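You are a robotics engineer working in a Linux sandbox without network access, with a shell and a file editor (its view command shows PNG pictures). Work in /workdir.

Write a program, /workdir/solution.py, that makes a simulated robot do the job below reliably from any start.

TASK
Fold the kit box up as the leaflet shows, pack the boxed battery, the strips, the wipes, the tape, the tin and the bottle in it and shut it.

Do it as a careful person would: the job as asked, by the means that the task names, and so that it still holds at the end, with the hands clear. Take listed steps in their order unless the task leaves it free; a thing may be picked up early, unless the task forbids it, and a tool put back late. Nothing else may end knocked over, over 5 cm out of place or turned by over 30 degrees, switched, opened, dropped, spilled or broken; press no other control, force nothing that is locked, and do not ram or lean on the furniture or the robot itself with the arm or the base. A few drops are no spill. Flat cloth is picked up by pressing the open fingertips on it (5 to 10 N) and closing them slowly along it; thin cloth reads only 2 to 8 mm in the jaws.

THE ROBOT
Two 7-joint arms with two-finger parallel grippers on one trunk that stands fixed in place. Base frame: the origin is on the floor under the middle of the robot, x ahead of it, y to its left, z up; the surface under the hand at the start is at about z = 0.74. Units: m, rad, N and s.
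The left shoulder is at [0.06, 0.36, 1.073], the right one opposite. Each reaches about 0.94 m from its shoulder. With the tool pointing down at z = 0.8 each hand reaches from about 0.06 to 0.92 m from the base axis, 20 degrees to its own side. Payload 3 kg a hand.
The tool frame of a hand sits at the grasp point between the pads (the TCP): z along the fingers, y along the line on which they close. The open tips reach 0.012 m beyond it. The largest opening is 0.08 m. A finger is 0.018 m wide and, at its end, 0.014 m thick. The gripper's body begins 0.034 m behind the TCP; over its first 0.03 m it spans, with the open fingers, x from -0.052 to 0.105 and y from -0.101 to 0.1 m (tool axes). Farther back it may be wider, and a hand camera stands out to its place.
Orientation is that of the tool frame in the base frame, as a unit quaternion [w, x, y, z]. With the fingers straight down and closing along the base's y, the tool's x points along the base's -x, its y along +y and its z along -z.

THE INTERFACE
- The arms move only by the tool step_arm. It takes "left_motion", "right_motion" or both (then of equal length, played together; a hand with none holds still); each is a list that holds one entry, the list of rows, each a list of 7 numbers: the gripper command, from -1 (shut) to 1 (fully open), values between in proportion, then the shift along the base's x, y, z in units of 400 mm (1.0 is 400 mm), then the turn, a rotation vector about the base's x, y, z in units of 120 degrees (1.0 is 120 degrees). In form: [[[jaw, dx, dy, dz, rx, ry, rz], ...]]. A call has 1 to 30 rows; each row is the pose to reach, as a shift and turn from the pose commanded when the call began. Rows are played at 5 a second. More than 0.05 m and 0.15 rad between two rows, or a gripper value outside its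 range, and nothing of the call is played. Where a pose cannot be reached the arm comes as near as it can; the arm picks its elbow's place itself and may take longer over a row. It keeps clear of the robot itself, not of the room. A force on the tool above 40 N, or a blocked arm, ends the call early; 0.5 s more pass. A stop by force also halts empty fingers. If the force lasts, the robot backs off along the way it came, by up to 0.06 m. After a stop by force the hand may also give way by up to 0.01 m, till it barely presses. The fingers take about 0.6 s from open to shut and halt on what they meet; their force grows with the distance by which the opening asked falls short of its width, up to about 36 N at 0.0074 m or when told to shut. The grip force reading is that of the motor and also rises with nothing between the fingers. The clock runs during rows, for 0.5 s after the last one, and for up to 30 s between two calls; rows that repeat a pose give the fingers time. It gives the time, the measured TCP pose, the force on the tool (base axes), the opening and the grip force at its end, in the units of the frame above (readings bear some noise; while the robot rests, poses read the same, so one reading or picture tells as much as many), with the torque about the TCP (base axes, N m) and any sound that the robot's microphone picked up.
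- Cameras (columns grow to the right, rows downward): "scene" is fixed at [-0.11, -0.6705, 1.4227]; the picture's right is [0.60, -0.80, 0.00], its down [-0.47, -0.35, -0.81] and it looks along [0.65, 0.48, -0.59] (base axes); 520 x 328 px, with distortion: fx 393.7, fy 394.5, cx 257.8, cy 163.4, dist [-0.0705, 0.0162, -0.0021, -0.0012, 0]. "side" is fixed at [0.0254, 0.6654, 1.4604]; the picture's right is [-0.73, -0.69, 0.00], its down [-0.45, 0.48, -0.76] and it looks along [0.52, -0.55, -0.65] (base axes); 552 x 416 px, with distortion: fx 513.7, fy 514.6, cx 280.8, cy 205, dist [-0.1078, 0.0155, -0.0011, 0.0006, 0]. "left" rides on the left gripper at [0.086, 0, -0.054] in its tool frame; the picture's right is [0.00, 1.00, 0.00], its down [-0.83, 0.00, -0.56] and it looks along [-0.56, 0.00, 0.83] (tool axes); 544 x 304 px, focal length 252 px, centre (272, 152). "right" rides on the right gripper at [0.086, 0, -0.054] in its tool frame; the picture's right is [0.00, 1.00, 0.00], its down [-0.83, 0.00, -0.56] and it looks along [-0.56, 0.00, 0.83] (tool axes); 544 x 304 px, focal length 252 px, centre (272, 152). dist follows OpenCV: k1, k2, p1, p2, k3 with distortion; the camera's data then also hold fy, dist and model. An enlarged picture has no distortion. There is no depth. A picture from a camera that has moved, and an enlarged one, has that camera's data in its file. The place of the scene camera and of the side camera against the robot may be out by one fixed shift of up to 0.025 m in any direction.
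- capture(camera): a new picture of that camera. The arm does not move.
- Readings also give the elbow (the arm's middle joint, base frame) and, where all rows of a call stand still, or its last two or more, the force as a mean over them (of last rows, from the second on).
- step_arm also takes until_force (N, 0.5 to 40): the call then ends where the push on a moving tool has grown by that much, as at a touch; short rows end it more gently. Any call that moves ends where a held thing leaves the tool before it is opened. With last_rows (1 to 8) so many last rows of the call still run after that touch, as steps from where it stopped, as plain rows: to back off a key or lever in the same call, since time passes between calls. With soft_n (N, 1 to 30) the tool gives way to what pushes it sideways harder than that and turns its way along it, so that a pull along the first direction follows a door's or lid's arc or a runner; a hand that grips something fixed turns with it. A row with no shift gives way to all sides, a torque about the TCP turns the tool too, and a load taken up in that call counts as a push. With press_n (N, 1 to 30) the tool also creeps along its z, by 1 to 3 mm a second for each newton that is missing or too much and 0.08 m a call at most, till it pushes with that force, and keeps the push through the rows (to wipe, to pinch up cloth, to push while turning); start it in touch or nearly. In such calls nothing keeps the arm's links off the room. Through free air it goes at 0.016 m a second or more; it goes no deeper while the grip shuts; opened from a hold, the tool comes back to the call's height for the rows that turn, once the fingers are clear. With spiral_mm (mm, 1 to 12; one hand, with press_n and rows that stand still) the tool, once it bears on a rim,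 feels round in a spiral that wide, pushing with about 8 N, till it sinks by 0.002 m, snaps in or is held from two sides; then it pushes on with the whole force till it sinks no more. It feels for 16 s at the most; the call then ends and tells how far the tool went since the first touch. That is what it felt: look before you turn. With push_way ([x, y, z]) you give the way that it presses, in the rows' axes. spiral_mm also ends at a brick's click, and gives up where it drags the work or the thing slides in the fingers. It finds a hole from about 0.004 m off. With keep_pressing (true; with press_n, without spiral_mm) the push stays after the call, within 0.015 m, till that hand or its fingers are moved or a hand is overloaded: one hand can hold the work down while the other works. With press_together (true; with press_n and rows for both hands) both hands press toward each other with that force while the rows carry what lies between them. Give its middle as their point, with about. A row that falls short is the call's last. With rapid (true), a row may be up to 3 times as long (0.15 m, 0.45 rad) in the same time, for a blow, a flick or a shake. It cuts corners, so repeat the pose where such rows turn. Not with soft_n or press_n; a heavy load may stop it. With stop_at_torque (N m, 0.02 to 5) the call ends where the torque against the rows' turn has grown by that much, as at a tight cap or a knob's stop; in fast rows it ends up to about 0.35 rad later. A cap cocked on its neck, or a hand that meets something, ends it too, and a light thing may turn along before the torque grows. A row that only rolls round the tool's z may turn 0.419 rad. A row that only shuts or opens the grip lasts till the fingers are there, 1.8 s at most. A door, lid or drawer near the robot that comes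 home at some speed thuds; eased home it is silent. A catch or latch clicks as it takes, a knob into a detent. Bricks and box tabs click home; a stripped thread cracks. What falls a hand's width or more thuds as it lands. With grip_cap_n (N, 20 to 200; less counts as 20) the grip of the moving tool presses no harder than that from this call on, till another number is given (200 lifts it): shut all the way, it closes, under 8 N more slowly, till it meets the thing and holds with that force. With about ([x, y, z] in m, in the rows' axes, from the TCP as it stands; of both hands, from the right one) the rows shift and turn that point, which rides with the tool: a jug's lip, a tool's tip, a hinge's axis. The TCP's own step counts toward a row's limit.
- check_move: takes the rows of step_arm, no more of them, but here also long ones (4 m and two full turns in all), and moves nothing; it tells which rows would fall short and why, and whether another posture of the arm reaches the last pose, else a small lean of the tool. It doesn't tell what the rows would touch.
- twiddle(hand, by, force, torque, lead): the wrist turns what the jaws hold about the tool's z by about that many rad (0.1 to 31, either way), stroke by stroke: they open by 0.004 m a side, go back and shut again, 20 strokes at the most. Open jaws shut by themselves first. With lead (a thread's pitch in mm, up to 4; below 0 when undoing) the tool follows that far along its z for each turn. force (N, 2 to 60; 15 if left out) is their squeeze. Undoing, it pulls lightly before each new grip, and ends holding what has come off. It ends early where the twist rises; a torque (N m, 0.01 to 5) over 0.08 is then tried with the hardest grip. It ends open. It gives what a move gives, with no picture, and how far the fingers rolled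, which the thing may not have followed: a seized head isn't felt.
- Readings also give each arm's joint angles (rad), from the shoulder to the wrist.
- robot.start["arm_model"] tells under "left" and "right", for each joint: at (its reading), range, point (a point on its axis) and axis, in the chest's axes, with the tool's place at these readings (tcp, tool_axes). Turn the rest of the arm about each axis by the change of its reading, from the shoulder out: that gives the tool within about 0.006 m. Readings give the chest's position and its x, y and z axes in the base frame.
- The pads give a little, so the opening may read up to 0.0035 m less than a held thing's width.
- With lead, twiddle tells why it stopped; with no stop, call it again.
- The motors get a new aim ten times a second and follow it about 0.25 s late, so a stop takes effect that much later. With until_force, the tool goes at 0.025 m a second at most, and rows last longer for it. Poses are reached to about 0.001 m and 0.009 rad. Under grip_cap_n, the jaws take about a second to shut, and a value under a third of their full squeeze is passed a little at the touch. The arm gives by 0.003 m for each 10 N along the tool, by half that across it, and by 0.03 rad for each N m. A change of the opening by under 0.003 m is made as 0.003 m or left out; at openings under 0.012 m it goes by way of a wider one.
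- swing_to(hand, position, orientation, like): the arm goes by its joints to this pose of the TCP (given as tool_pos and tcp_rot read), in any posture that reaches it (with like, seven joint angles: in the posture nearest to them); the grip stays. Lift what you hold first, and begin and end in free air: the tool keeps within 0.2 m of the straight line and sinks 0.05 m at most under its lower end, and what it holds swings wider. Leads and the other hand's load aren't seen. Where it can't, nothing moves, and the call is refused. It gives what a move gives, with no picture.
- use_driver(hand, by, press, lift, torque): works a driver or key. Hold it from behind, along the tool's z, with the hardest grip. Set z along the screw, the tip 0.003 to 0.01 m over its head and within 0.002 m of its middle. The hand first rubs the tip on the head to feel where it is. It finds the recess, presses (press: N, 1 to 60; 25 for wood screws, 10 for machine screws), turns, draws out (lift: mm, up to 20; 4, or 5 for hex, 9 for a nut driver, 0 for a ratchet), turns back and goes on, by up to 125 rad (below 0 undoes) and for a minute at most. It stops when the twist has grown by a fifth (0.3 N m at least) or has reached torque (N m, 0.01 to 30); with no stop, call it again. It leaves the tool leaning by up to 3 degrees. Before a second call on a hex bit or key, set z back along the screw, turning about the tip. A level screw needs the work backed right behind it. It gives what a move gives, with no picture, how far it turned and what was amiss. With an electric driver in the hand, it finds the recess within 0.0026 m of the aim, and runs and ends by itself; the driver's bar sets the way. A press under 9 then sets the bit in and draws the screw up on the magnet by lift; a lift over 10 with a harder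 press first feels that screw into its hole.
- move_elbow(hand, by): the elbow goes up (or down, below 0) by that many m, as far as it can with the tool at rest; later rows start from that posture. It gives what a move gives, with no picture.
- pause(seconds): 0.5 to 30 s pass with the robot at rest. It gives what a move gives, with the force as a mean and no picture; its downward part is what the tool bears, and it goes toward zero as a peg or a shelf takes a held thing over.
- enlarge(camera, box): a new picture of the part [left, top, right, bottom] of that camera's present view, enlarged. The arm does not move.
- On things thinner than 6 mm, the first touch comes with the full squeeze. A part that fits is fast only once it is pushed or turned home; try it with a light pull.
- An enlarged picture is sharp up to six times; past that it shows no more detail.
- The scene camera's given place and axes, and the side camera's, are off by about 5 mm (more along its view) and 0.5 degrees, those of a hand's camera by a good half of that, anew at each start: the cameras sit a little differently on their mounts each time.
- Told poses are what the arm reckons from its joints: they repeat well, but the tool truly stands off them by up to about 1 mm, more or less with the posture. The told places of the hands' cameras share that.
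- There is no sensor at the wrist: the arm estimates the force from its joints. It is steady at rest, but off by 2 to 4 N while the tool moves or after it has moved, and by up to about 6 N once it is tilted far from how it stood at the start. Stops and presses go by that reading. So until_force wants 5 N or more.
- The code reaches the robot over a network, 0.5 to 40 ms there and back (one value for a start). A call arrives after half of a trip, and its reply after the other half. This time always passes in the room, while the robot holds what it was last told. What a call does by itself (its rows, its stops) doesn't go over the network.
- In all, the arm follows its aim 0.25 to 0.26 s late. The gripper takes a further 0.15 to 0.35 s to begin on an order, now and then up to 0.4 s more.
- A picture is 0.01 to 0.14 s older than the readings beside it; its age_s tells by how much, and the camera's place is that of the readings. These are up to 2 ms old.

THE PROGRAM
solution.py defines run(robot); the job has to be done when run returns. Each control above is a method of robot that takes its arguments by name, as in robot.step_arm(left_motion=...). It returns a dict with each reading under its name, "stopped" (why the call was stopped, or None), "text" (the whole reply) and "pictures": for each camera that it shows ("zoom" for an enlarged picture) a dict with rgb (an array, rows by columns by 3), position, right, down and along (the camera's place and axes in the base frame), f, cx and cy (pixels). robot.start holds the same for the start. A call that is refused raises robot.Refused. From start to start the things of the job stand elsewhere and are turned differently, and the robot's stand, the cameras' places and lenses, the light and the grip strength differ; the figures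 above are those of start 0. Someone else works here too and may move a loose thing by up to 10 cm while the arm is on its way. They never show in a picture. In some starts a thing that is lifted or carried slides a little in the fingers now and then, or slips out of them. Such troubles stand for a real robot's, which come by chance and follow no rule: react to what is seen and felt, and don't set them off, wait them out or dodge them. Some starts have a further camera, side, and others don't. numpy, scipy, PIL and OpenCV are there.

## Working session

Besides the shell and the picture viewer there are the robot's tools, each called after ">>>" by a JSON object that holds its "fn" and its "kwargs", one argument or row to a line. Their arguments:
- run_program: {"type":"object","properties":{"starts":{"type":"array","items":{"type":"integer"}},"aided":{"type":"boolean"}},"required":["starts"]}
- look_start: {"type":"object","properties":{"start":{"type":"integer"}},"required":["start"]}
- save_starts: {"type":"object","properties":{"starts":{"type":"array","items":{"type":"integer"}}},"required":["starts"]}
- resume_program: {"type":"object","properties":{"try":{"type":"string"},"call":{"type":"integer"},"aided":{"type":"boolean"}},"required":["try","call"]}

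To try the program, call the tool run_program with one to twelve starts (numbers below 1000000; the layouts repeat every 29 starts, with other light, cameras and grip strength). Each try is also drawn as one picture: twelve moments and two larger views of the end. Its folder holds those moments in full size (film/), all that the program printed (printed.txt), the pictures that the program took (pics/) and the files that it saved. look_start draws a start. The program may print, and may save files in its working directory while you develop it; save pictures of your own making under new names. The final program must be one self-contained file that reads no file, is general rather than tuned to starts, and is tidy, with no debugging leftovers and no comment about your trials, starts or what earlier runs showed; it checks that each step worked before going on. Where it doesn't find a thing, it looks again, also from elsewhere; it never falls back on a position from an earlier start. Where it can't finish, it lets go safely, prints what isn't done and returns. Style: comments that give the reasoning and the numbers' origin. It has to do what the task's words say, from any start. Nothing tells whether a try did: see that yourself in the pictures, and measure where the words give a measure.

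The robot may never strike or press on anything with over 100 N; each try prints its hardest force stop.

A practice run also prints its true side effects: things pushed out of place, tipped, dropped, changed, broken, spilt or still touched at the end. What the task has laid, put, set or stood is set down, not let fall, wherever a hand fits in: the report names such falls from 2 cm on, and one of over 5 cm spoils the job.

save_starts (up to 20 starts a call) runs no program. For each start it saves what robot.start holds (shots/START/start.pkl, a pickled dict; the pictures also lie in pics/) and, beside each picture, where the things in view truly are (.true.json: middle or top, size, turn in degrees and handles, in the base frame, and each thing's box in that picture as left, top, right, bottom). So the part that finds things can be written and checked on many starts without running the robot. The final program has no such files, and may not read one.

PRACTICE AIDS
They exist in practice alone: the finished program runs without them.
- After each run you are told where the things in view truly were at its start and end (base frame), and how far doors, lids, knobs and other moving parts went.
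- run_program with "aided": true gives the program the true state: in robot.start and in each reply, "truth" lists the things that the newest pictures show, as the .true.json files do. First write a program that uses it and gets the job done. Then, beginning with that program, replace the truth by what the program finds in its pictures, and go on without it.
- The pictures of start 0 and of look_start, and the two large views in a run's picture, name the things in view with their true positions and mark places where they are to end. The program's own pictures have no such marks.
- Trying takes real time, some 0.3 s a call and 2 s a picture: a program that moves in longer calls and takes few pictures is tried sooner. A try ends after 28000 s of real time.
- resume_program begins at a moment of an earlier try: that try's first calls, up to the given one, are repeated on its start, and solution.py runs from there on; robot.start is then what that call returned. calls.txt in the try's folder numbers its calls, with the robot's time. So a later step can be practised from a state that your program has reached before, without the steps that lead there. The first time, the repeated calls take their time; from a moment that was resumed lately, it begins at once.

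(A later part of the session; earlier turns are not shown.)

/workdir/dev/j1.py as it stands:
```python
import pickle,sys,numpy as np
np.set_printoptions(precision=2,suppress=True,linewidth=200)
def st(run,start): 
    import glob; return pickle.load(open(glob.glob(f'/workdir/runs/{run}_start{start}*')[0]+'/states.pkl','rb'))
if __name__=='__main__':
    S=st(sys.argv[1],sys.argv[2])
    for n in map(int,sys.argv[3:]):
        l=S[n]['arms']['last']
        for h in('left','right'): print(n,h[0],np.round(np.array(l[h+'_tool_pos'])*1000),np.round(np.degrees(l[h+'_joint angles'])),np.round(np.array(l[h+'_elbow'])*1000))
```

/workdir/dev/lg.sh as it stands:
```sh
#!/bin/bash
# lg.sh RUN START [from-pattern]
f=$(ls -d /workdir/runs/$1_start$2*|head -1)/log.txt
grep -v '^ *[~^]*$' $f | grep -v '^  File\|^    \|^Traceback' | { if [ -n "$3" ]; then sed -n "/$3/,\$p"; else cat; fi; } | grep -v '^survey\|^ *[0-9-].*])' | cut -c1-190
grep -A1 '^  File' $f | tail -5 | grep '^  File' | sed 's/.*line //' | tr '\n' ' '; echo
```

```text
truly, at the start (base frame, m): kit box middle [0.49, -0.039, 0.741], turned -156.0 degrees; boxed battery middle [0.624, 0.322, 0.748], turned -1.0 degrees; kit box inside top [0.491, -0.041, 0.743], turned -156.0 degrees; strips middle [0.757, -0.367, 0.748], turned -58.0 degrees; wipes middle [0.736, 0.315, 0.749], turned -80.0 degrees; tape middle [0.402, -0.34, 0.75], turned 12.0 degrees; tin middle [0.464, 0.224, 0.749], turned -71.0 degrees; bottle middle [0.47, -0.441, 0.749], turned 133.0 degrees; kit box left front ear middle [0.564, 0.119, 0.741], turned to -0.0 degrees (shut 90.0, open 0.0); kit box wall top middle [0.433, 0.092, 0.741], turned to -0.0 degrees (shut 90.0, open 0.0); kit box inner wall middle [0.422, 0.117, 0.741], turned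 to -0.0 degrees (shut 90.0, open 0.0); kit box front wall middle [0.444, 0.066, 0.741], turned to -0.0 degrees (shut 90.0, open 0.0); kit box lid middle [0.58, -0.244, 0.741], turned to 0.0 degrees (shut 90.0, open 0.0); kit box right lid wing middle [0.47, -0.295, 0.741], turned to 0.0 degrees (shut 90.0, open 0.0); kit box back wall middle [0.536, -0.144, 0.741], turned to -0.0 degrees (shut 90.0, open 0.0); kit box right back ear middle [0.415, -0.196, 0.741], turned to 0.0 degrees (shut 90.0, open 0.0)
truly, at the end (base frame, m): kit box middle [0.481, 0.097, 0.741], turned 177.0 degrees; boxed battery middle [0.522, 0.121, 0.751], turned -2.0 degrees; kit box inside top [0.481, 0.096, 0.743], turned 177.0 degrees; strips middle [0.484, 0.055, 0.751], turned 88.0 degrees; tape middle [0.43, 0.148, 0.753], turned 100.0 degrees; tin middle [0.425, 0.043, 0.752], turned -88.0 degrees; bottle middle [0.539, 0.057, 0.752], turned -93.0 degrees; kit box wall top middle [0.485, 0.183, 0.792], turned to 89.7 degrees (shut 90.0, open 0.0); kit box right front ear middle [0.407, 0.187, 0.767], turned to 89.6 degrees (shut 90.0, open 0.0); kit box lid flap middle [0.484, 0.175, 0.771], turned to 87.4 degrees (shut 90.0, open 0.0); kit box front wall middle [0.485, 0.187, 0.767], turned to 89.4 degrees (shut 90.0, open 0.0); kit box inner wall middle [0.485, 0.18, 0.767], turned to 89.5 degrees (shut 90.0, open 0.0); kit box right lid wing middle [0.379, 0.098, 0.772], turned to 89.7 degrees (shut 90.0, open 0.0); kit box lid middle [0.481, 0.09, 0.791], turned to 92.3 degrees (shut 90.0, open 0.0); kit box right side middle [0.374, 0.102, 0.767], turned to 89.3 degrees (shut 90.0, open 0.0); kit box right back ear middle [0.398, 0.016, 0.767], turned to 91.5 degrees (shut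 90.0, open 0.0)
truly, parts that move: kit box left front ear turns from 90 (shut) to 0 (open) degrees: -0 at the start, -22.1 to 150.9 on the way, 89.6 at the end; kit box wall top turns from 90 (shut) to 0 (open) degrees: -0 at the start, -0.3 to 97.2 on the way, 89.7 at the end; kit box inner wall turns from 90 (shut) to 0 (open) degrees: -0 at the start, -3 to 108.5 on the way, 89.5 at the end; kit box front wall turns from 90 (shut) to 0 (open) degrees: -0 at the start, -0.9 to 90.7 on the way, 89.4 at the end; kit box lid turns from 90 (shut) to 0 (open) degrees: 0 at the start, -0.2 to 92.3 on the way, 92.3 at the end; kit box right lid wing turns from 90 (shut) to 0 (open) degrees: 0 at the start, 0 to 164.3 on the way, 89.7 at the end; kit box back wall turns from 90 (shut) to 0 (open) degrees: -0 at the start, -1.2 to 90.6 on the way, 87.8 at the end; kit box right back ear turns from 90 (shut) to 0 (open) degrees: 0 at the start, -43.3 to 159 on the way, 91.5 at the end

start 305: the program ran to its end; ended at 1089 s after 618 calls; force stops 0; side effects: none; picture: runs/075_start305/film.png
truly, at the start (base frame, m): kit box middle [0.5, -0.026, 0.741], turned 166.0 degrees; boxed battery middle [0.379, 0.337, 0.748], turned -161.0 degrees; kit box inside top [0.5, -0.027, 0.743], turned 166.0 degrees; strips middle [0.614, -0.402, 0.748], turned 168.0 degrees; wipes middle [0.56, 0.228, 0.749], turned -9.0 degrees; tape middle [0.387, -0.454, 0.75], turned 77.0 degrees; tin middle [0.445, 0.24, 0.749], turned -26.0 degrees; bottle middle [0.45, -0.582, 0.749], turned -73.0 degrees; kit box lid middle [0.445, -0.242, 0.741], turned to 0.0 degrees (shut 90.0, open 0.0); kit box lid flap middle [0.419, -0.343, 0.741], turned to 0.0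 degrees (shut 90.0, open 0.0); kit box left lid wing middle [0.562, -0.275, 0.741], turned to 0.0 degrees (shut 90.0, open 0.0); kit box inner wall middle [0.542, 0.14, 0.741], turned to -0.0 degrees (shut 90.0, open 0.0); kit box back wall middle [0.472, -0.136, 0.741], turned to -0.0 degrees (shut 90.0, open 0.0); box leaflet middle [0.788, 0.008, 0.873], turned -91.0 degrees; kit box wall top middle [0.535, 0.113, 0.741], turned to -0.0 degrees (shut 90.0, open 0.0); kit box right lid wing middle [0.326, -0.215, 0.741], turned to 0.0 degrees (shut 90.0, open 0.0)
truly, at the end (base frame, m): kit box middle [0.488, -0.008, 0.741], turned 179.0 degrees; boxed battery middle [0.528, 0.018, 0.751], turned 179.0 degrees; kit box inside top [0.488, -0.01, 0.743], turned 179.0 degrees; strips middle [0.494, -0.05, 0.751], turned -90.0 degrees; wipes middle [0.437, -0.012, 0.752], turned -1.0 degrees; tape middle [0.437, 0.039, 0.753], turned 165.0 degrees; tin middle [0.435, -0.063, 0.752], turned -117.0 degrees; bottle middle [0.548, -0.047, 0.752], turned 88.0 degrees; kit box wall top middle [0.49, 0.078, 0.792], turned to 90.5 degrees (shut 90.0, open 0.0); kit box right front ear middle [0.412, 0.079, 0.767], turned to 89.6 degrees (shut 90.0, open 0.0); kit box lid flap middle [0.489, 0.069, 0.77], turned to 86.9 degrees (shut 90.0, open 0.0); kit box front wall middle [0.49, 0.081, 0.767], turned to 89.4 degrees (shut 90.0, open 0.0); kit box inner wall middle [0.49, 0.074, 0.767], turned to 88.7 degrees (shut 90.0, open 0.0); kit box right lid wing middle [0.386, -0.011, 0.772], turned to 88.2 degrees (shut 90.0, open 0.0); kit box lid middle [0.488, -0.015, 0.791], turned to 92.8 degrees (shut 90.0, open 0.0); kit box right side middle [0.382, -0.007, 0.767],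 turned to 89.4 degrees (shut 90.0, open 0.0)
truly, parts that move: kit box lid turns from 90 (shut) to 0 (open) degrees: 0 at the start, -1.1 to 92.8 on the way, 92.8 at the end; kit box lid flap turns from 90 (shut) to 0 (open) degrees: 0 at the start, 0 to 127 on the way, 86.9 at the end; kit box left lid wing turns from 90 (shut) to 0 (open) degrees: 0 at the start, 0 to 160 on the way, 93.6 at the end; kit box inner wall turns from 90 (shut) to 0 (open) degrees: -0 at the start, -3.2 to 107.8 on the way, 88.7 at the end; kit box back wall turns from 90 (shut) to 0 (open) degrees: -0 at the start, -0.6 to 90.6 on the way, 87.5 at the end; kit box wall top turns from 90 (shut) to 0 (open) degrees: -0 at the start, -0.3 to 97.7 on the way, 90.5 at the end; kit box right lid wing turns from 90 (shut) to 0 (open) degrees: 0 at the start, -0.1 to 163.6 on the way, 88.2 at the end; kit box right front ear turns from 90 (shut) to 0 (open) degrees: -0 at the start, -31.9 to 148.1 on the way, 89.6 at the end

start 306: the program ran to its end; ended at 201 s after 125 calls; force stops 0; side effects: none; picture: runs/075_start306/film.png
truly, at the start (base frame, m): kit box middle [0.593, 0.012, 0.741], turned 180.0 degrees; boxed battery middle [0.48, 0.324, 0.748], turned 20.0 degrees; kit box inside top [0.593, 0.011, 0.743], turned 180.0 degrees; strips middle [0.586, -0.398, 0.748], turned 163.0 degrees; wipes middle [0.604, 0.345, 0.749], turned -67.0 degrees; tape middle [0.477, -0.376, 0.75], turned -120.0 degrees; tin middle [0.77, 0.323, 0.749], turned 167.0 degrees; bottle middle [0.746, -0.332, 0.749], turned 89.0 degrees; kit box lid flap middle [0.591, -0.315, 0.741], turned to 0.0 degrees (shut 90.0, open 0.0); kit box inner wall middle [0.594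, 0.183, 0.741], turned to -0.0 degrees (shut 90.0, open 0.0); kit box lid middle [0.592, -0.211, 0.741], turned to 0.0 degrees (shut 90.0, open 0.0); kit box wall top middle [0.594, 0.155, 0.741], turned to -0.0 degrees (shut 90.0, open 0.0); kit box front wall middle [0.594, 0.127, 0.741], turned to -0.0 degrees (shut 90.0, open 0.0); kit box left lid wing middle [0.713, -0.215, 0.741], turned to 0.0 degrees (shut 90.0, open 0.0); kit box right lid wing middle [0.47, -0.213, 0.741], turned to 0.0 degrees (shut 90.0, open 0.0); kit box right front ear middle [0.462, 0.128, 0.741], turned to -0.0 degrees (shut 90.0, open 0.0)
truly, at the end (base frame, m): kit box middle [0.515, 0.049, 0.742], turned -180.0 degrees; boxed battery middle [0.48, 0.324, 0.748], turned 20.0 degrees; kit box inside top [0.515, 0.047, 0.743], turned -180.0 degrees; strips middle [0.586, -0.398, 0.748], turned 163.0 degrees; wipes middle [0.604, 0.345, 0.749], turned -67.0 degrees; tape middle [0.477, -0.376, 0.75], turned -120.0 degrees; tin middle [0.77, 0.323, 0.749], turned 167.0 degrees; bottle middle [0.746, -0.332, 0.749], turned 89.0 degrees; kit box right front ear middle [0.409, 0.163, 0.767], turned to 4.2 degrees (shut 90.0, open 0.0); kit box right side middle [0.407, 0.049, 0.767], turned to 86.0 degrees (shut 90.0, open 0.0); kit box front wall middle [0.515, 0.163, 0.742], turned to 0.5 degrees (shut 90.0, open 0.0); kit box wall top middle [0.515, 0.191, 0.742], turned to -0.0 degrees (shut 90.0, open 0.0); kit box inner wall middle [0.515, 0.219, 0.742], turned to -0.0 degrees (shut 90.0, open 0.0); kit box left front ear middle [0.629, 0.163, 0.766], turned to -9.3 degrees (shut 90.0, open 0.0); kit box right back ear middle [0.399, -0.064, 0.766], turned to -17.4 degrees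 (shut 90.0, open 0.0); kit box left side middle [0.624, 0.049, 0.767], turned to 84.4 degrees (shut 90.0, open 0.0)
truly, parts that move: kit box lid flap turns from 90 (shut) to 0 (open) degrees: 0 at the start, 0 to 0.1 on the way, 0.1 at the end; kit box inner wall turns from 90 (shut) to 0 (open) degrees: -0 at the start, -0 to -0 on the way, -0 at the end; kit box lid turns from 90 (shut) to 0 (open) degrees: 0 at the start, -0.2 to 0.7 on the way, 0.2 at the end; kit box wall top turns from 90 (shut) to 0 (open) degrees: -0 at the start, -0 to -0 on the way, -0 at the end; kit box front wall turns from 90 (shut) to 0 (open) degrees: -0 at the start, -0 to 0.5 on the way, 0.5 at the end; kit box left lid wing turns from 90 (shut) to 0 (open) degrees: 0 at the start, 0 to 0.2 on the way, 0.2 at the end; kit box right lid wing turns from 90 (shut) to 0 (open) degrees: 0 at the start, 0 to 0.1 on the way, 0.1 at the end; kit box right front ear turns from 90 (shut) to 0 (open) degrees: -0 at the start, -39.1 to 24.8 on the way, 4.2 at the end
Stopped because out of reach. Not done: near front ear, far front ear, near back ear, far back ear, front, flap, near wing, far wing, back, battery, strips, wipes, tape, tin, bottle, count, lid

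start 307: the program ran to its end; ended at 910 s after 497 calls; force stops 0; side effects: none; picture: runs/075_start307/film.png
truly, at the start (base frame, m): kit box middle [0.572, -0.021, 0.741], turned -154.0 degrees; boxed battery middle [0.485, 0.414, 0.748], turned -77.0 degrees; kit box inside top [0.572, -0.022, 0.743], turned -154.0 degrees; strips middle [0.617, -0.448, 0.748], turned -88.0 degrees; wipes middle [0.542, 0.274, 0.749], turned -88.0 degrees; tape middle [0.51, -0.484, 0.75], turned -149.0 degrees; tin middle [0.7, 0.37, 0.749], turned 148.0 degrees; bottle middle [0.862, -0.393, 0.749], turned 41.0 degrees; kit box right lid wing middle [0.56, -0.277, 0.741], turned to 0.0 degrees (shut 90.0, open 0.0); kit box lid middle [0.668, -0.222, 0.741], turned to 0.0 degrees (shut 90.0, open 0.0); kit box lid flap middle [0.713, -0.316, 0.741], turned to 0.0 degrees (shut 90.0, open 0.0); kit box right back ear middle [0.502, -0.18, 0.741], turned to 0.0 degrees (shut 90.0, open 0.0); kit box back wall middle [0.621, -0.124, 0.741], turned to -0.0 degrees (shut 90.0, open 0.0); kit box inner wall middle [0.498, 0.133, 0.741], turned to -0.0 degrees (shut 90.0, open 0.0); kit box wall top middle [0.51, 0.108, 0.741], turned to -0.0 degrees (shut 90.0, open 0.0); kit box front wall middle [0.522, 0.082, 0.741], turned to -0.0 degrees (shut 90.0, open 0.0)
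truly, at the end (base frame, m): kit box middle [0.502, 0.031, 0.741], turned -178.0 degrees; boxed battery middle [0.539, 0.058, 0.751], turned 3.0 degrees; kit box inside top [0.502, 0.029, 0.743], turned -178.0 degrees; strips middle [0.508, -0.009, 0.751], turned 92.0 degrees; wipes middle [0.452, 0.023, 0.752], turned 4.0 degrees; tape middle [0.447, 0.076, 0.753], turned -56.0 degrees; tin middle [0.451, -0.028, 0.752], turned 61.0 degrees; bottle middle [0.563, -0.007, 0.752], turned 91.0 degrees; kit box wall top middle [0.499, 0.117, 0.792], turned to 88.1 degrees (shut 90.0, open 0.0); kit box right front ear middle [0.421, 0.114, 0.767], turned to 89.6 degrees (shut 90.0, open 0.0); kit box lid flap middle [0.499, 0.109, 0.771], turned to 87.1 degrees (shut 90.0, open 0.0); kit box front wall middle [0.499, 0.12, 0.767], turned to 89.4 degrees (shut 90.0, open 0.0); kit box inner wall middle [0.499, 0.113, 0.767], turned to 91.1 degrees (shut 90.0, open 0.0); kit box right lid wing middle [0.4, 0.023, 0.772], turned to 87.8 degrees (shut 90.0, open 0.0); kit box lid middle [0.503, 0.024, 0.791], turned to 92.5 degrees (shut 90.0, open 0.0); kit box right side middle [0.396, 0.027, 0.767], turned to 89.2 degrees (shut 90.0, open 0.0)
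truly, parts that move: kit box right lid wing turns from 90 (shut) to 0 (open) degrees: 0 at the start, -0.1 to 163.1 on the way, 87.8 at the end; kit box lid turns from 90 (shut) to 0 (open) degrees: 0 at the start, -0.8 to 92.5 on the way, 92.5 at the end; kit box lid flap turns from 90 (shut) to 0 (open) degrees: 0 at the start, 0 to 127.3 on the way, 87.1 at the end; kit box right back ear turns from 90 (shut) to 0 (open) degrees: 0 at the start, -35.1 to 157.7 on the way, 91 at the end; kit box back wall turns from 90 (shut) to 0 (open) degrees: -0 at the start, -0.8 to 90.6 on the way, 87.5 at the end; kit box inner wall turns from 90 (shut) to 0 (open) degrees: -0 at the start, -3.3 to 107.2 on the way, 91.1 at the end; kit box wall top turns from 90 (shut) to 0 (open) degrees: -0 at the start, -0.3 to 97.3 on the way, 88.1 at the end; kit box front wall turns from 90 (shut) to 0 (open) degrees: -0 at the start, -1.8 to 91.8 on the way, 89.4 at the end

start 308: the program ran to its end; ended at 929 s after 517 calls; force stops 0; side effects: none; picture: runs/075_start308/film.png
truly, at the start (base frame, m): kit box middle [0.449, 0.016, 0.741], turned 174.0 degrees; boxed battery middle [0.364, 0.314, 0.748], turned 171.0 degrees; kit box inside top [0.449, 0.014, 0.743], turned 174.0 degrees; strips middle [0.695, -0.348, 0.748], turned 64.0 degrees; wipes middle [0.497, 0.313, 0.749], turned -29.0 degrees; tape middle [0.602, -0.372, 0.75], turned -111.0 degrees; tin middle [0.602, 0.235, 0.749], turned 112.0 degrees; bottle middle [0.31, -0.384, 0.749], turned 39.0 degrees; kit box inner wall middle [0.467, 0.185, 0.741], turned to -0.0 degrees (shut 90.0, open 0.0); kit box left front ear middle [0.592, 0.116, 0.741], turned to -0.0 degrees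 (shut 90.0, open 0.0); kit box wall top middle [0.464, 0.158, 0.741], turned to -0.0 degrees (shut 90.0, open 0.0); kit box front wall middle [0.461, 0.129, 0.741], turned to -0.0 degrees (shut 90.0, open 0.0); kit box lid flap middle [0.414, -0.31, 0.741], turned to 0.0 degrees (shut 90.0, open 0.0); kit box left lid wing middle [0.545, -0.222, 0.741], turned to 0.0 degrees (shut 90.0, open 0.0); kit box lid middle [0.425, -0.206, 0.741], turned to 0.0 degrees (shut 90.0, open 0.0); kit box left side middle [0.58, 0.002, 0.741], turned to 0.0 degrees (shut 90.0, open 0.0)
truly, at the end (base frame, m): kit box middle [0.454, 0.047, 0.741], turned -177.0 degrees; boxed battery middle [0.492, 0.075, 0.751], turned -177.0 degrees; kit box inside top [0.454, 0.045, 0.743], turned -177.0 degrees; strips middle [0.461, 0.007, 0.751], turned 94.0 degrees; wipes middle [0.404, 0.038, 0.752], turned 4.0 degrees; tape middle [0.398, 0.093, 0.753], turned -18.0 degrees; tin middle [0.404, -0.014, 0.752], turned 11.0 degrees; bottle middle [0.515, 0.012, 0.752], turned 94.0 degrees; kit box wall top middle [0.449, 0.133, 0.791], turned to 92.1 degrees (shut 90.0, open 0.0); kit box right front ear middle [0.372, 0.128, 0.767], turned to 89.6 degrees (shut 90.0, open 0.0); kit box lid flap middle [0.45, 0.125, 0.771], turned to 87.6 degrees (shut 90.0, open 0.0); kit box front wall middle [0.449, 0.136, 0.767], turned to 89.4 degrees (shut 90.0, open 0.0); kit box inner wall middle [0.449, 0.129, 0.767], turned to 87.1 degrees (shut 90.0, open 0.0); kit box right lid wing middle [0.352, 0.038, 0.772], turned to 87.9 degrees (shut 90.0, open 0.0); kit box lid middle [0.454, 0.04, 0.792], turned to 92.1 degrees (shut 90.0, open 0.0); kit box right side middle [0.348, 0.041, 0.767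], turned to 89.5 degrees (shut 90.0, open 0.0)
truly, parts that move: kit box inner wall turns from 90 (shut) to 0 (open) degrees: -0 at the start, -2.9 to 99.7 on the way, 87.1 at the end; kit box left front ear turns from 90 (shut) to 0 (open) degrees: -0 at the start, -23.4 to 148.8 on the way, 89.6 at the end; kit box wall top turns from 90 (shut) to 0 (open) degrees: -0 at the start, -0.2 to 97.1 on the way, 92.1 at the end; kit box front wall turns from 90 (shut) to 0 (open) degrees: -0 at the start, -1.3 to 91.5 on the way, 89.4 at the end; kit box lid flap turns from 90 (shut) to 0 (open) degrees: 0 at the start, 0 to 126.5 on the way, 87.6 at the end; kit box left lid wing turns from 90 (shut) to 0 (open) degrees: 0 at the start, 0 to 159.8 on the way, 94 at the end; kit box lid turns from 90 (shut) to 0 (open) degrees: 0 at the start, -0.8 to 92.1 on the way, 92.1 at the end; kit box left side turns from 90 (shut) to 0 (open) degrees: 0 at the start, 0 to 144.7 on the way, 89.6 at the end

start 309: the program ran to its end; ended at 960 s after 542 calls; force stops 0; side effects: none; picture: runs/075_start309/film.png
truly, at the start (base frame, m): kit box middle [0.551, 0.086, 0.741], turned -167.0 degrees; boxed battery middle [0.523, 0.421, 0.748], turned 29.0 degrees; kit box inside top [0.551, 0.084, 0.743], turned -167.0 degrees; strips middle [0.524, -0.382, 0.748], turned -125.0 degrees; wipes middle [0.676, 0.392, 0.749], turned -82.0 degrees; tape middle [0.519, -0.494, 0.75], turned 114.0 degrees; tin middle [0.388, 0.369, 0.749], turned -28.0 degrees; bottle middle [0.709, -0.324, 0.749], turned 89.0 degrees; kit box inner wall middle [0.512, 0.252, 0.741], turned to -0.0 degrees (shut 90.0, open 0.0); kit box left front ear middle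 [0.652, 0.228, 0.741], turned to -0.0 degrees (shut 90.0, open 0.0); kit box wall top middle [0.518, 0.225, 0.741], turned to -0.0 degrees (shut 90.0, open 0.0); kit box front wall middle [0.524, 0.197, 0.741], turned to -0.0 degrees (shut 90.0, open 0.0); kit box lid flap middle [0.625, -0.233, 0.741], turned to 0.0 degrees (shut 90.0, open 0.0); kit box right lid wing middle [0.484, -0.162, 0.741], turned to 0.0 degrees (shut 90.0, open 0.0); kit box lid middle [0.602, -0.131, 0.741], turned to 0.0 degrees (shut 90.0, open 0.0); kit box left side middle [0.679, 0.116, 0.741], turned to 0.0 degrees (shut 90.0, open 0.0)
truly, at the end (base frame, m): kit box middle [0.471, 0.146, 0.741], turned -177.0 degrees; boxed battery middle [0.509, 0.174, 0.751], turned 3.0 degrees; kit box inside top [0.471, 0.145, 0.743], turned -177.0 degrees; strips middle [0.479, 0.105, 0.751], turned -87.0 degrees; wipes middle [0.421, 0.139, 0.752], turned 4.0 degrees; tin middle [0.421, 0.087, 0.752], turned -114.0 degrees; bottle middle [0.533, 0.114, 0.752], turned -88.0 degrees; kit box wall top middle [0.466, 0.232, 0.792], turned to 90.0 degrees (shut 90.0, open 0.0); kit box right front ear middle [0.389, 0.228, 0.767], turned to 89.6 degrees (shut 90.0, open 0.0); kit box lid flap middle [0.467, 0.224, 0.771], turned to 87.6 degrees (shut 90.0, open 0.0); kit box front wall middle [0.466, 0.235, 0.767], turned to 89.4 degrees (shut 90.0, open 0.0); kit box inner wall middle [0.467, 0.228, 0.767], turned to 89.2 degrees (shut 90.0, open 0.0); kit box right lid wing middle [0.369, 0.137, 0.772], turned to 88.6 degrees (shut 90.0, open 0.0); kit box lid middle [0.471, 0.139, 0.792], turned to 92.1 degrees (shut 90.0, open 0.0); kit box right side middle [0.364, 0.14, 0.767], turned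 to 89.3 degrees (shut 90.0, open 0.0); kit box right back ear middle [0.397, 0.057, 0.767], turned to 92.0 degrees (shut 90.0, open 0.0)
truly, parts that move: kit box inner wall turns from 90 (shut) to 0 (open) degrees: -0 at the start, -2.6 to 107.1 on the way, 89.2 at the end; kit box left front ear turns from 90 (shut) to 0 (open) degrees: -0 at the start, -21.5 to 150.9 on the way, 89.6 at the end; kit box wall top turns from 90 (shut) to 0 (open) degrees: -0 at the start, -0.3 to 98.1 on the way, 90 at the end; kit box front wall turns from 90 (shut) to 0 (open) degrees: -0 at the start, -0.7 to 91.4 on the way, 89.4 at the end; kit box lid flap turns from 90 (shut) to 0 (open) degrees: 0 at the start, 0 to 129 on the way, 87.6 at the end; kit box right lid wing turns from 90 (shut) to 0 (open) degrees: 0 at the start, 0 to 163.7 on the way, 88.6 at the end; kit box lid turns from 90 (shut) to 0 (open) degrees: 0 at the start, -0.7 to 92.1 on the way, 92.1 at the end; kit box left side turns from 90 (shut) to 0 (open) degrees: 0 at the start, 0 to 144 on the way, 89.4 at the end
```

```bash
cd /workdir; for s in 295 325 298 299 301 303 304 305 306 307 308 309; do echo "== $s"; grep -h 'UPSET\|STOP\|lid slope\|out of reach' runs/075_start$s/log.txt | cut -c1-200 | head -24; done
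```

```text
== 295
   #163 left hand out of reach, approached as far as the arm can: row 1 (row 1: the arm would meet the other arm; short by 0.004 m and 0.0 rad)
!!!! UPSET Upset('out of reach') ['fold_front', 'raise_front', 'move', 'play']
   #242 STOP stopped in row 29 (left hand): the held thing left the tool; the commanded pose is now the measured one
!!!! UPSET Upset('the far wing did not come up') ['fold_wing', 'fold_panel']
!!!! UPSET Upset('the strips is not in its place') ['pack']
lid slope 180.0 0.98
== 325
!!!! UPSET Upset('the front wall did not come up') ['fold_front']
   #219 STOP stopped in row 22 (left hand): the held thing left the tool; the commanded pose is now the measured one
   #254 STOP stopped in row 1 (left hand): the arm was blocked (hand on something outside); the commanded pose is now the measured one
!!!! UPSET Upset('stopped in row 1 (left hand): the arm was blocked (hand on something outside); the commanded pose is no ['fold_flap', 'fold_panel', 'move', 'play']
!!!! UPSET Upset('the tape is not in its place') ['pack']
   #456 left hand out of reach, approached as far as the arm can: row 4 (row 4: the arm would meet the other arm; short by 0.024 m and 0.017 rad)
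!!!! UPSET Upset('out of reach') ['inspect', 'stand_back', 'go', 'play']
!!!! UPSET Upset('there is no room to take the tape') ['make_room', 'put_aside', 'pick']
!!!! UPSET Upset('there is no room to take the tape') ['make_room', 'put_aside', 'pick']
!!!! UPSET Upset('there is no room to take the tape') ['make_room', 'put_aside', 'pick']
!!!! UPSET Upset('there is no room to take the tape') ['make_room', 'put_aside', 'pick']
== 298
   #101 left hand out of reach, approached as far as the arm can: row 7 (row 7: joint 7 at its end (1 is at the shoulder); short by 0.005 m and 0.157 rad)
!!!! UPSET Upset('out of reach') ['fold_ear', 'sweep', 'move', 'play']
   #104 left hand out of reach, approached as far as the arm can: row 2 (row 2: joint 7 at its end (1 is at the shoulder); short by 0.005 m and 0.0 rad)
   #105 left hand out of reach, approached as far as the arm can: row 1 (row 1: joint 7 at its end (1 is at the shoulder); short by 0.023 m and 0.0 rad)
!!!! UPSET Upset('out of reach') ['measure', 'inspect', 'stand_back', 'go', 'play']
   #108 left hand out of reach, approached as far as the arm can: row 2 (row 2: joint 7 at its end (1 is at the shoulder); short by 0.004 m and 0.0 rad)
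   #109 left hand out of reach, approached as far as the arm can: row 1 (row 1: joint 7 at its end (1 is at the shoulder); short by 0.017 m and 0.0 rad)
!!!! UPSET Upset('out of reach') ['measure', 'inspect', 'stand_back', 'go', 'play']
   #112 left hand out of reach, approached as far as the arm can: row 2 (row 2: joint 7 at its end (1 is at the shoulder); short by 0.004 m and 0.0 rad)
   #113 left hand out of reach, approached as far as the arm can: row 1 (row 1: joint 7 at its end (1 is at the shoulder); short by 0.027 m and 0.0 rad)
!!!! UPSET Upset('out of reach') ['measure', 'inspect', 'stand_back', 'go', 'play']
   #116 left hand out of reach, approached as far as the arm can: row 2 (row 2: joint 7 at its end (1 is at the shoulder); short by 0.004 m and 0.0 rad)
   #117 left hand out of reach, approached as far as the arm can: row 1 (row 1: joint 7 at its end (1 is at the shoulder); short by 0.014 m and 0.0 rad)
!!!! UPSET Upset('out of reach') ['measure', 'inspect', 'stand_back', 'go', 'play']
   #120 left hand out of reach, approached as far as the arm can: row 3 (row 3: joint 7 at its end (1 is at the shoulder); short by 0.006 m and 0.017 rad)
!!!! UPSET Upset('the front wall did not come up') ['fold_front']
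   #269 STOP stopped in row 29 (left hand): the held thing left the tool; the commanded pose is now the measured one
   #333 right hand out of reach, approached as far as the arm can: row 10 (row 10: the arm would meet the other arm; short by 0.004 m and 0.0 rad)
!!!! UPSET Upset('out of reach') ['fold_wing', 'fold_panel', 'move', 'play']
   #553 left hand out of reach, approached as far as the arm can: row 9 (row 9: the arm would meet the other arm; short by 0.005 m and 0.0 rad)
!!!! UPSET Upset('out of reach') ['shut', 'move', 'play']
lid slope 185.5 0.13
!!!! UPSET Upset('the box is not seen as it should be') ['make_room', 'inspect']
lid slope 171.0 0.21
== 299
   #129 right hand out of reach, approached as far as the arm can: row 6 (row 6: joint 7 at its end (1 is at the shoulder); short by 0.004 m and 0.105 rad)
!!!! UPSET Upset('out of reach') ['fold_ear', 'sweep', 'move', 'play']
   #132 right hand out of reach, approached as far as the arm can: row 4 (row 4: joint 7 at its end (1 is at the shoulder); short by 0.006 m and 0.0 rad)
   #133 right hand out of reach, approached as far as the arm can: row 1 (row 1: joint 7 at its end (1 is at the shoulder); short by 0.014 m and 0.0 rad)
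!!!! UPSET Upset('out of reach') ['measure', 'inspect', 'stand_back', 'go', 'play']
   #136 right hand out of reach, approached as far as the arm can: row 3 (row 3: joint 7 at its end (1 is at the shoulder); short by 0.006 m and 0.017 rad)
   #137 right hand out of reach, approached as far as the arm can: row 1 (row 1: joint 7 at its end (1 is at the shoulder); short by 0.011 m and 0.017 rad)
!!!! UPSET Upset('out of reach') ['measure', 'inspect', 'stand_back', 'go', 'play']
   #241 STOP stopped in row 27 (right hand): the force on the tool passed its limit at 40 N (the readings are from after the stop); the commanded pose is now the measured on
!!!! UPSET Upset('stopped in row 27 (right hand): the force on the tool passed its limit at 40 N (the readings are from a ['fold_front', 'raise_front', 'move', 'play']
   #295 STOP stopped in row 29 (left hand): the held thing left the tool; the commanded pose is now the measured one
lid slope 180.0 0.97
== 301
!!!! UPSET Upset('the front wall did not come up') ['fold_front']
   #208 STOP stopped in row 29 (left hand): the held thing left the tool; the commanded pose is now the measured one
   #252 left hand out of reach, approached as far as the arm can: row 4 (row 4: the arm would meet the other arm; short by 0.02 m and 0.087 rad)
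!!!! UPSET Upset('out of reach') ['fold_flap', 'expect', 'measure', 'inspect', 'stand_back', 'go', 'play']
!!!! UPSET Upset('the far wing did not come up') ['fold_wing', 'fold_panel']
!!!! UPSET Upset('the bottle is not between the fingers') ['pack', 'pick']
lid slope 180.5 0.98
== 303
   #190 STOP stopped in row 22 (left hand): the held thing left the tool; the commanded pose is now the measured one
   #191 STOP stopped in row 8 (left hand): the held thing left the tool; the commanded pose is now the measured one
   #394 STOP stopped in row 2 (right hand): the held thing left the tool; the commanded pose is now the measured one
!!!! UPSET Upset('stopped in row 2 (right hand): the held thing left the tool; the commanded pose is now the measured one ['pack', 'pick', 'move', 'play']
lid slope 179.5 0.96
== 304
   #130 right hand out of reach, approached as far as the arm can: row 6 (row 6: joint 7 at its end (1 is at the shoulder); short by 0.004 m and 0.105 rad)
!!!! UPSET Upset('out of reach') ['fold_ear', 'sweep', 'move', 'play']
   #133 right hand out of reach, approached as far as the arm can: row 3 (row 3: joint 7 at its end (1 is at the shoulder); short by 0.004 m and 0.0 rad)
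   #134 right hand out of reach, approached as far as the arm can: row 1 (row 1: joint 7 at its end (1 is at the shoulder); short by 0.018 m and 0.0 rad)
!!!! UPSET Upset('out of reach') ['measure', 'inspect', 'stand_back', 'go', 'play']
   #137 right hand out of reach, approached as far as the arm can: row 4 (row 4: joint 7 at its end (1 is at the shoulder); short by 0.005 m and 0.0 rad)
   #138 right hand out of reach, approached as far as the arm can: row 1 (row 1: joint 7 at its end (1 is at the shoulder); short by 0.011 m and 0.017 rad)
!!!! UPSET Upset('out of reach') ['measure', 'inspect', 'stand_back', 'go', 'play']
!!!! UPSET Upset('the front wall did not come up') ['fold_front']
   #281 STOP stopped in row 29 (left hand): the held thing left the tool; the commanded pose is now the measured one
   #282 STOP stopped in row 1 (left hand): the held thing left the tool; the commanded pose is now the measured one
lid slope 179.5 0.97
== 305
!!!! UPSET Upset('the front wall did not come up') ['fold_front']
!!!! UPSET Upset('the far wing did not come up') ['fold_wing', 'fold_panel']
lid slope 180.5 0.98
== 306
   #101 left hand out of reach, approached as far as the arm can: row 7 (row 7: joint 7 at its end (1 is at the shoulder); short by 0.005 m and 0.157 rad)
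!!!! UPSET Upset('out of reach') ['fold_ear', 'sweep', 'move', 'play']
   #104 left hand out of reach, approached as far as the arm can: row 3 (row 3: joint 7 at its end (1 is at the shoulder); short by 0.007 m and 0.0 rad)
   #105 left hand out of reach, approached as far as the arm can: row 1 (row 1: joint 7 at its end (1 is at the shoulder); short by 0.022 m and 0.0 rad)
!!!! UPSET Upset('out of reach') ['measure', 'inspect', 'stand_back', 'go', 'play']
   #108 left hand out of reach, approached as far as the arm can: row 2 (row 2: joint 7 at its end (1 is at the shoulder); short by 0.003 m and 0.0 rad)
   #109 left hand out of reach, approached as far as the arm can: row 1 (row 1: joint 7 at its end (1 is at the shoulder); short by 0.016 m and 0.0 rad)
!!!! UPSET Upset('out of reach') ['measure', 'inspect', 'stand_back', 'go', 'play']
   #112 left hand out of reach, approached as far as the arm can: row 2 (row 2: joint 7 at its end (1 is at the shoulder); short by 0.005 m and 0.0 rad)
   #113 left hand out of reach, approached as far as the arm can: row 1 (row 1: joint 7 at its end (1 is at the shoulder); short by 0.027 m and 0.0 rad)
!!!! UPSET Upset('out of reach') ['measure', 'inspect', 'stand_back', 'go', 'play']
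   #116 left hand out of reach, approached as far as the arm can: row 2 (row 2: joint 7 at its end (1 is at the shoulder); short by 0.005 m and 0.0 rad)
   #117 left hand out of reach, approached as far as the arm can: row 1 (row 1: joint 7 at its end (1 is at the shoulder); short by 0.019 m and 0.0 rad)
!!!! UPSET Upset('out of reach') ['measure', 'inspect', 'stand_back', 'go', 'play']
   #120 left hand out of reach, approached as far as the arm can: row 2 (row 2: joint 7 at its end (1 is at the shoulder); short by 0.004 m and 0.0 rad)
   #121 left hand out of reach, approached as far as the arm can: row 1 (row 1: joint 7 at its end (1 is at the shoulder); short by 0.004 m and 0.0 rad)
!!!! UPSET Upset('out of reach') ['measure', 'inspect', 'stand_back', 'go', 'play']
   #125 left hand out of reach, approached as far as the arm can: row 1 (row 1: joint 7 at its end (1 is at the shoulder); short by 0.033 m and 0.017 rad)
== 307
!!!! UPSET Upset('the front wall did not come up') ['fold_front']
   #219 STOP stopped in row 29 (left hand): the held thing left the tool; the commanded pose is now the measured one
lid slope 180.0 0.94
== 308
!!!! UPSET Upset('the front wall did not come up') ['fold_front']
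   #219 STOP stopped in row 29 (left hand): the held thing left the tool; the commanded pose is now the measured one
!!!! UPSET Upset('the near wing stands at 78 degrees') ['fold_wing', 'expect']
lid slope 180.0 0.98
== 309
   #101 left hand out of reach, approached as far as the arm can: row 7 (row 7: joint 7 at its end (1 is at the shoulder); short by 0.006 m and 0.175 rad)
!!!! UPSET Upset('out of reach') ['fold_ear', 'sweep', 'move', 'play']
   #104 left hand out of reach, approached as far as the arm can: row 3 (row 3: joint 7 at its end (1 is at the shoulder); short by 0.006 m and 0.0 rad)
   #105 left hand out of reach, approached as far as the arm can: row 1 (row 1: joint 7 at its end (1 is at the shoulder); short by 0.021 m and 0.0 rad)
!!!! UPSET Upset('out of reach') ['measure', 'inspect', 'stand_back', 'go', 'play']
   #108 left hand out of reach, approached as far as the arm can: row 2 (row 2: joint 7 at its end (1 is at the shoulder); short by 0.004 m and 0.0 rad)
   #109 left hand out of reach, approached as far as the arm can: row 1 (row 1: joint 7 at its end (1 is at the shoulder); short by 0.034 m and 0.0 rad)
!!!! UPSET Upset('out of reach') ['measure', 'inspect', 'stand_back', 'go', 'play']
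   #112 left hand out of reach, approached as far as the arm can: row 2 (row 2: joint 7 at its end (1 is at the shoulder); short by 0.004 m and 0.0 rad)
   #113 left hand out of reach, approached as far as the arm can: row 1 (row 1: joint 7 at its end (1 is at the shoulder); short by 0.021 m and 0.0 rad)
!!!! UPSET Upset('out of reach') ['measure', 'inspect', 'stand_back', 'go', 'play']
   #116 left hand out of reach, approached as far as the arm can: row 3 (row 3: joint 7 at its end (1 is at the shoulder); short by 0.005 m and 0.017 rad)
!!!! UPSET Upset('the front wall did not come up') ['fold_front']
   #265 STOP stopped in row 22 (left hand): the held thing left the tool; the commanded pose is now the measured one
   #266 STOP stopped in row 8 (left hand): the held thing left the tool; the commanded pose is now the measured one
lid slope 180.0 0.98
```

```bash
cd /workdir; dev/lg.sh 075 306 | sed -n 1,200p | grep -v 'out of reach, appr' | head -70; python3 dev/j1.py 075 306 88 90 92 94 96 98 99 100 101 102 103 104 105
```

```text
==== survey #0 t=0
edge [380.  -0.] leaflet [831. -80. 740.] clutter 330 {'battery': [479.0, 323.0], 'strips': [585.0, -400.0], 'wipes': [604.0, 345.0], 'tape': [479.0, -377.0], 'tin': [768.0, 323.0], 'bottle'
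==== near side #17 t=23
plan [593.  12.] 180 [] 156.0
#20 check share 0.87 +-0.4 moved [0.7, -0.1],-0.0 err [0.9, -0.3],0.1
#26 holding: t=34 r(-40.2,47.5,6.4) F(-5,-2,28) op0.0 
#27 check share 1.00 +-0.5 moved [0.1, -0.0],0.0 err [0.9, 0.7],0.1
#32 down 3.2: t=41 l(170.4,34.4,1.0) F(-0,-0,-1) op0.0 
#36 preload: t=46 l(163.9,34.9,1.1) F(20,-1,3) op0.0 r(-40.3,47.6,6.3) F(-6,-2,27) op0.0 
#37 lifted: t=52 l(155.5,35.0,28.2) F(21,-2,6) op0.0 off(-2,0,0d,tilt0) Rs=32
#40 58: t=60 l(142.7,-70.4,34.5) F(6,-0,-0) op0.0 off(-2,-1,0d,tilt0) Rs=55
#41 folded: t=63 l(82.9,-70.0,22.6) F(11,-4,14) op0.0 off(-2,-1,0d,tilt0) RFe=-18 Rs=144
#46 inspect share 0.98 +-0.4 moved [0.3, 0.3],-0.1 err [0.3, 0.0],0.2 near side=96/87 near front ear=-18/-18 near back ear=-18/-18
==== far side #46 t=74
plan [516.  48.] 180 [] 0.0
#50 check share 0.88 +-0.7 moved [-0.4, -0.5],-0.1 err [-0.1, -0.5],0.1
#52 pinched: t=85 r(108.7,49.9,22.6) F(-1,1,1) op2.8 Rs=84 RBe=-17
#53 slid: t=90 r(109.0,49.6,23.1) F(-1,0,1) op2.8 
#57 inspect share 0.97 +-0.4 moved [0.6, 0.3],0.1 err [0.6, 0.3],0.1 near side=90/84
plan [515.  48.] 180 [] -3.9
#60 check share 0.93 +-0.6 moved [-0.1, 0.3],0.0 err [0.5, 0.6],0.2
#66 holding: t=106 r(39.8,47.1,4.6) F(5,1,26) op0.0 
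#67 check share 1.00 +-0.8 moved [0.0, 0.3],-0.0 err [0.5, 0.9],0.1
#72 down 3.2: t=114 l(-170.8,34.3,0.6) F(-1,-0,0) op0.0 
#76 preload: t=119 l(-164.6,33.7,4.1) F(-18,1,-0) op0.0 r(39.6,46.7,4.6) F(6,1,27) op0.0 Ls=4
#77 lifted: t=125 l(-150.6,32.7,35.3) F(-17,-2,8) op0.0 Ls=42
#80 58: t=133 l(-137.3,-70.3,33.4) F(-5,-0,-3) op0.0 Ls=64
#81 folded: t=136 l(-85.7,-69.4,24.1) F(-7,-3,12) op0.0 LFe=-10 Ls=141
#86 inspect share 0.96 +-0.4 moved [1.4, -0.8],0.6 err [1.0, 0.1],0.2 near side=90/84 far side=85 far front ear=-11 far back ear=-10
==== near front ear #86 t=147
plan [514.  48.] 181 [] -9.7
#91 check share 0.88 +-0.5 moved [-0.1, 0.5],0.3 err [0.9, 0.5],0.6
#97 holding: t=168 r(0.0,214.8,3.5) F(0,5,25) op0.0 LBe=-9
#98 check share 0.71 +-1.6 moved [1.2, -0.7],0.0 err [2.1, -0.2],0.7
#100 pinched: t=172 l(119.1,-122.4,31.4) F(-3,-1,1) op2.2 off(-2,0,-1d,tilt0) 
!!!! UPSET Upset('out of reach') ['fold_ear', 'sweep', 'move', 'play']
==== near front ear #101 t=175
!!!! UPSET Upset('out of reach') ['measure', 'inspect', 'stand_back', 'go', 'play']
==== near front ear #105 t=180
!!!! UPSET Upset('out of reach') ['measure', 'inspect', 'stand_back', 'go', 'play']
==== near front ear #109 t=184
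!!!! UPSET Upset('out of reach') ['measure', 'inspect', 'stand_back', 'go', 'play']
==== near front ear #113 t=188
!!!! UPSET Upset('out of reach') ['measure', 'inspect', 'stand_back', 'go', 'play']
==== near front ear #117 t=192
!!!! UPSET Upset('out of reach') ['measure', 'inspect', 'stand_back', 'go', 'play']

88 l [394. 168. 852.] [  38.    0.   -8.  160.   -7.   17. -200.] [ 132.  320. 1389.]
88 r [ 516. -169.  842.] [ 21.  15.   2. 140.  23.  23.   0.] [ 209. -301. 1357.]
90 l [393. 169. 841.] [ -16.    3.   44.  160.  -15.   16. -210.] [ 148.  326. 1386.]
90 r [ 516. -169.  842.] [ 21.  15.   2. 140.  23.  23.   0.] [ 209. -301. 1357.]
92 l [392. 169. 841.] [ -18.    3.   45.  160.  -15.   16. -210.] [ 149.  327. 1386.]
92 r [ 518. -170.  842.] [ 21.  15.   2. 140.  23.  23.   0.] [ 210. -301. 1357.]
94 l [392. 169. 841.] [ -20.    3.   47.  160.  -15.   16. -210.] [ 149.  328. 1386.]
94 r [ 518. -169.  757.] [ 17.  29.   6. 136.  29.  13.  -6.] [ 271. -285. 1311.]
96 l [392. 169. 841.] [ -20.    3.   47.  160.  -15.   16. -210.] [ 149.  328. 1386.]
96 r [ 517. -169.  755.] [ 17.  29.   6. 136.  28.  12.  -6.] [ 272. -284. 1309.]
98 l [392. 169. 841.] [ -20.    3.   47.  160.  -15.   16. -210.] [ 149.  328. 1386.]
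98 r [ 517. -169.  755.] [ 17.  29.   6. 136.  29.  12.  -6.] [ 272. -284. 1309.]
99 l [391. 168. 783.] [  -4.   18.   24.  154.  -53.   11. -180.] [ 230.  338. 1351.]
99 r [ 517. -169.  755.] [ 17.  29.   6. 136.  29.  12.  -6.] [ 272. -284. 1309.]
100 l [391. 168. 783.] [  -3.   17.   23.  154.  -54.   11. -179.] [ 229.  338. 1352.]
100 r [ 517. -169.  755.] [ 17.  29.   6. 136.  29.  12.  -6.] [ 272. -284. 1309.]
101 l [419. 168. 786.] [ -55.   53.   69.  147.  -89.   49. -209.] [ 280.  536. 1238.]
101 r [ 517. -169.  755.] [ 17.  29.   6. 136.  29.  12.  -6.] [ 272. -284. 1309.]
102 l [419. 168. 786.] [ -55.   53.   69.  147.  -89.   49. -208.] [ 279.  536. 1239.]
102 r [ 517. -169.  755.] [ 17.  29.   6. 136.  29.  12.  -6.] [ 272. -284. 1309.]
103 l [419. 168. 786.] [ -55.   53.   69.  147.  -89.   49. -208.] [ 279.  536. 1239.]
103 r [ 513. -168.  774.] [ 18.  26.   6. 138.  28.  15.  -5.] [ 258. -287. 1323.]
104 l [418. 167. 794.] [ -58.   58.   72.  147.  -90.   55. -209.] [ 276.  558. 1217.]
104 r [ 514. -168.  774.] [ 18.  26.   6. 138.  28.  15.  -5.] [ 258. -287. 1323.]
105 l [418. 166. 797.] [ -58.   57.   73.  147.  -89.   54. -209.] [ 275.  554. 1224.]
105 r [ 513. -168.  810.] [ 20.  20.   4. 140.  26.  19.  -2.] [ 231. -293. 1343.]
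```

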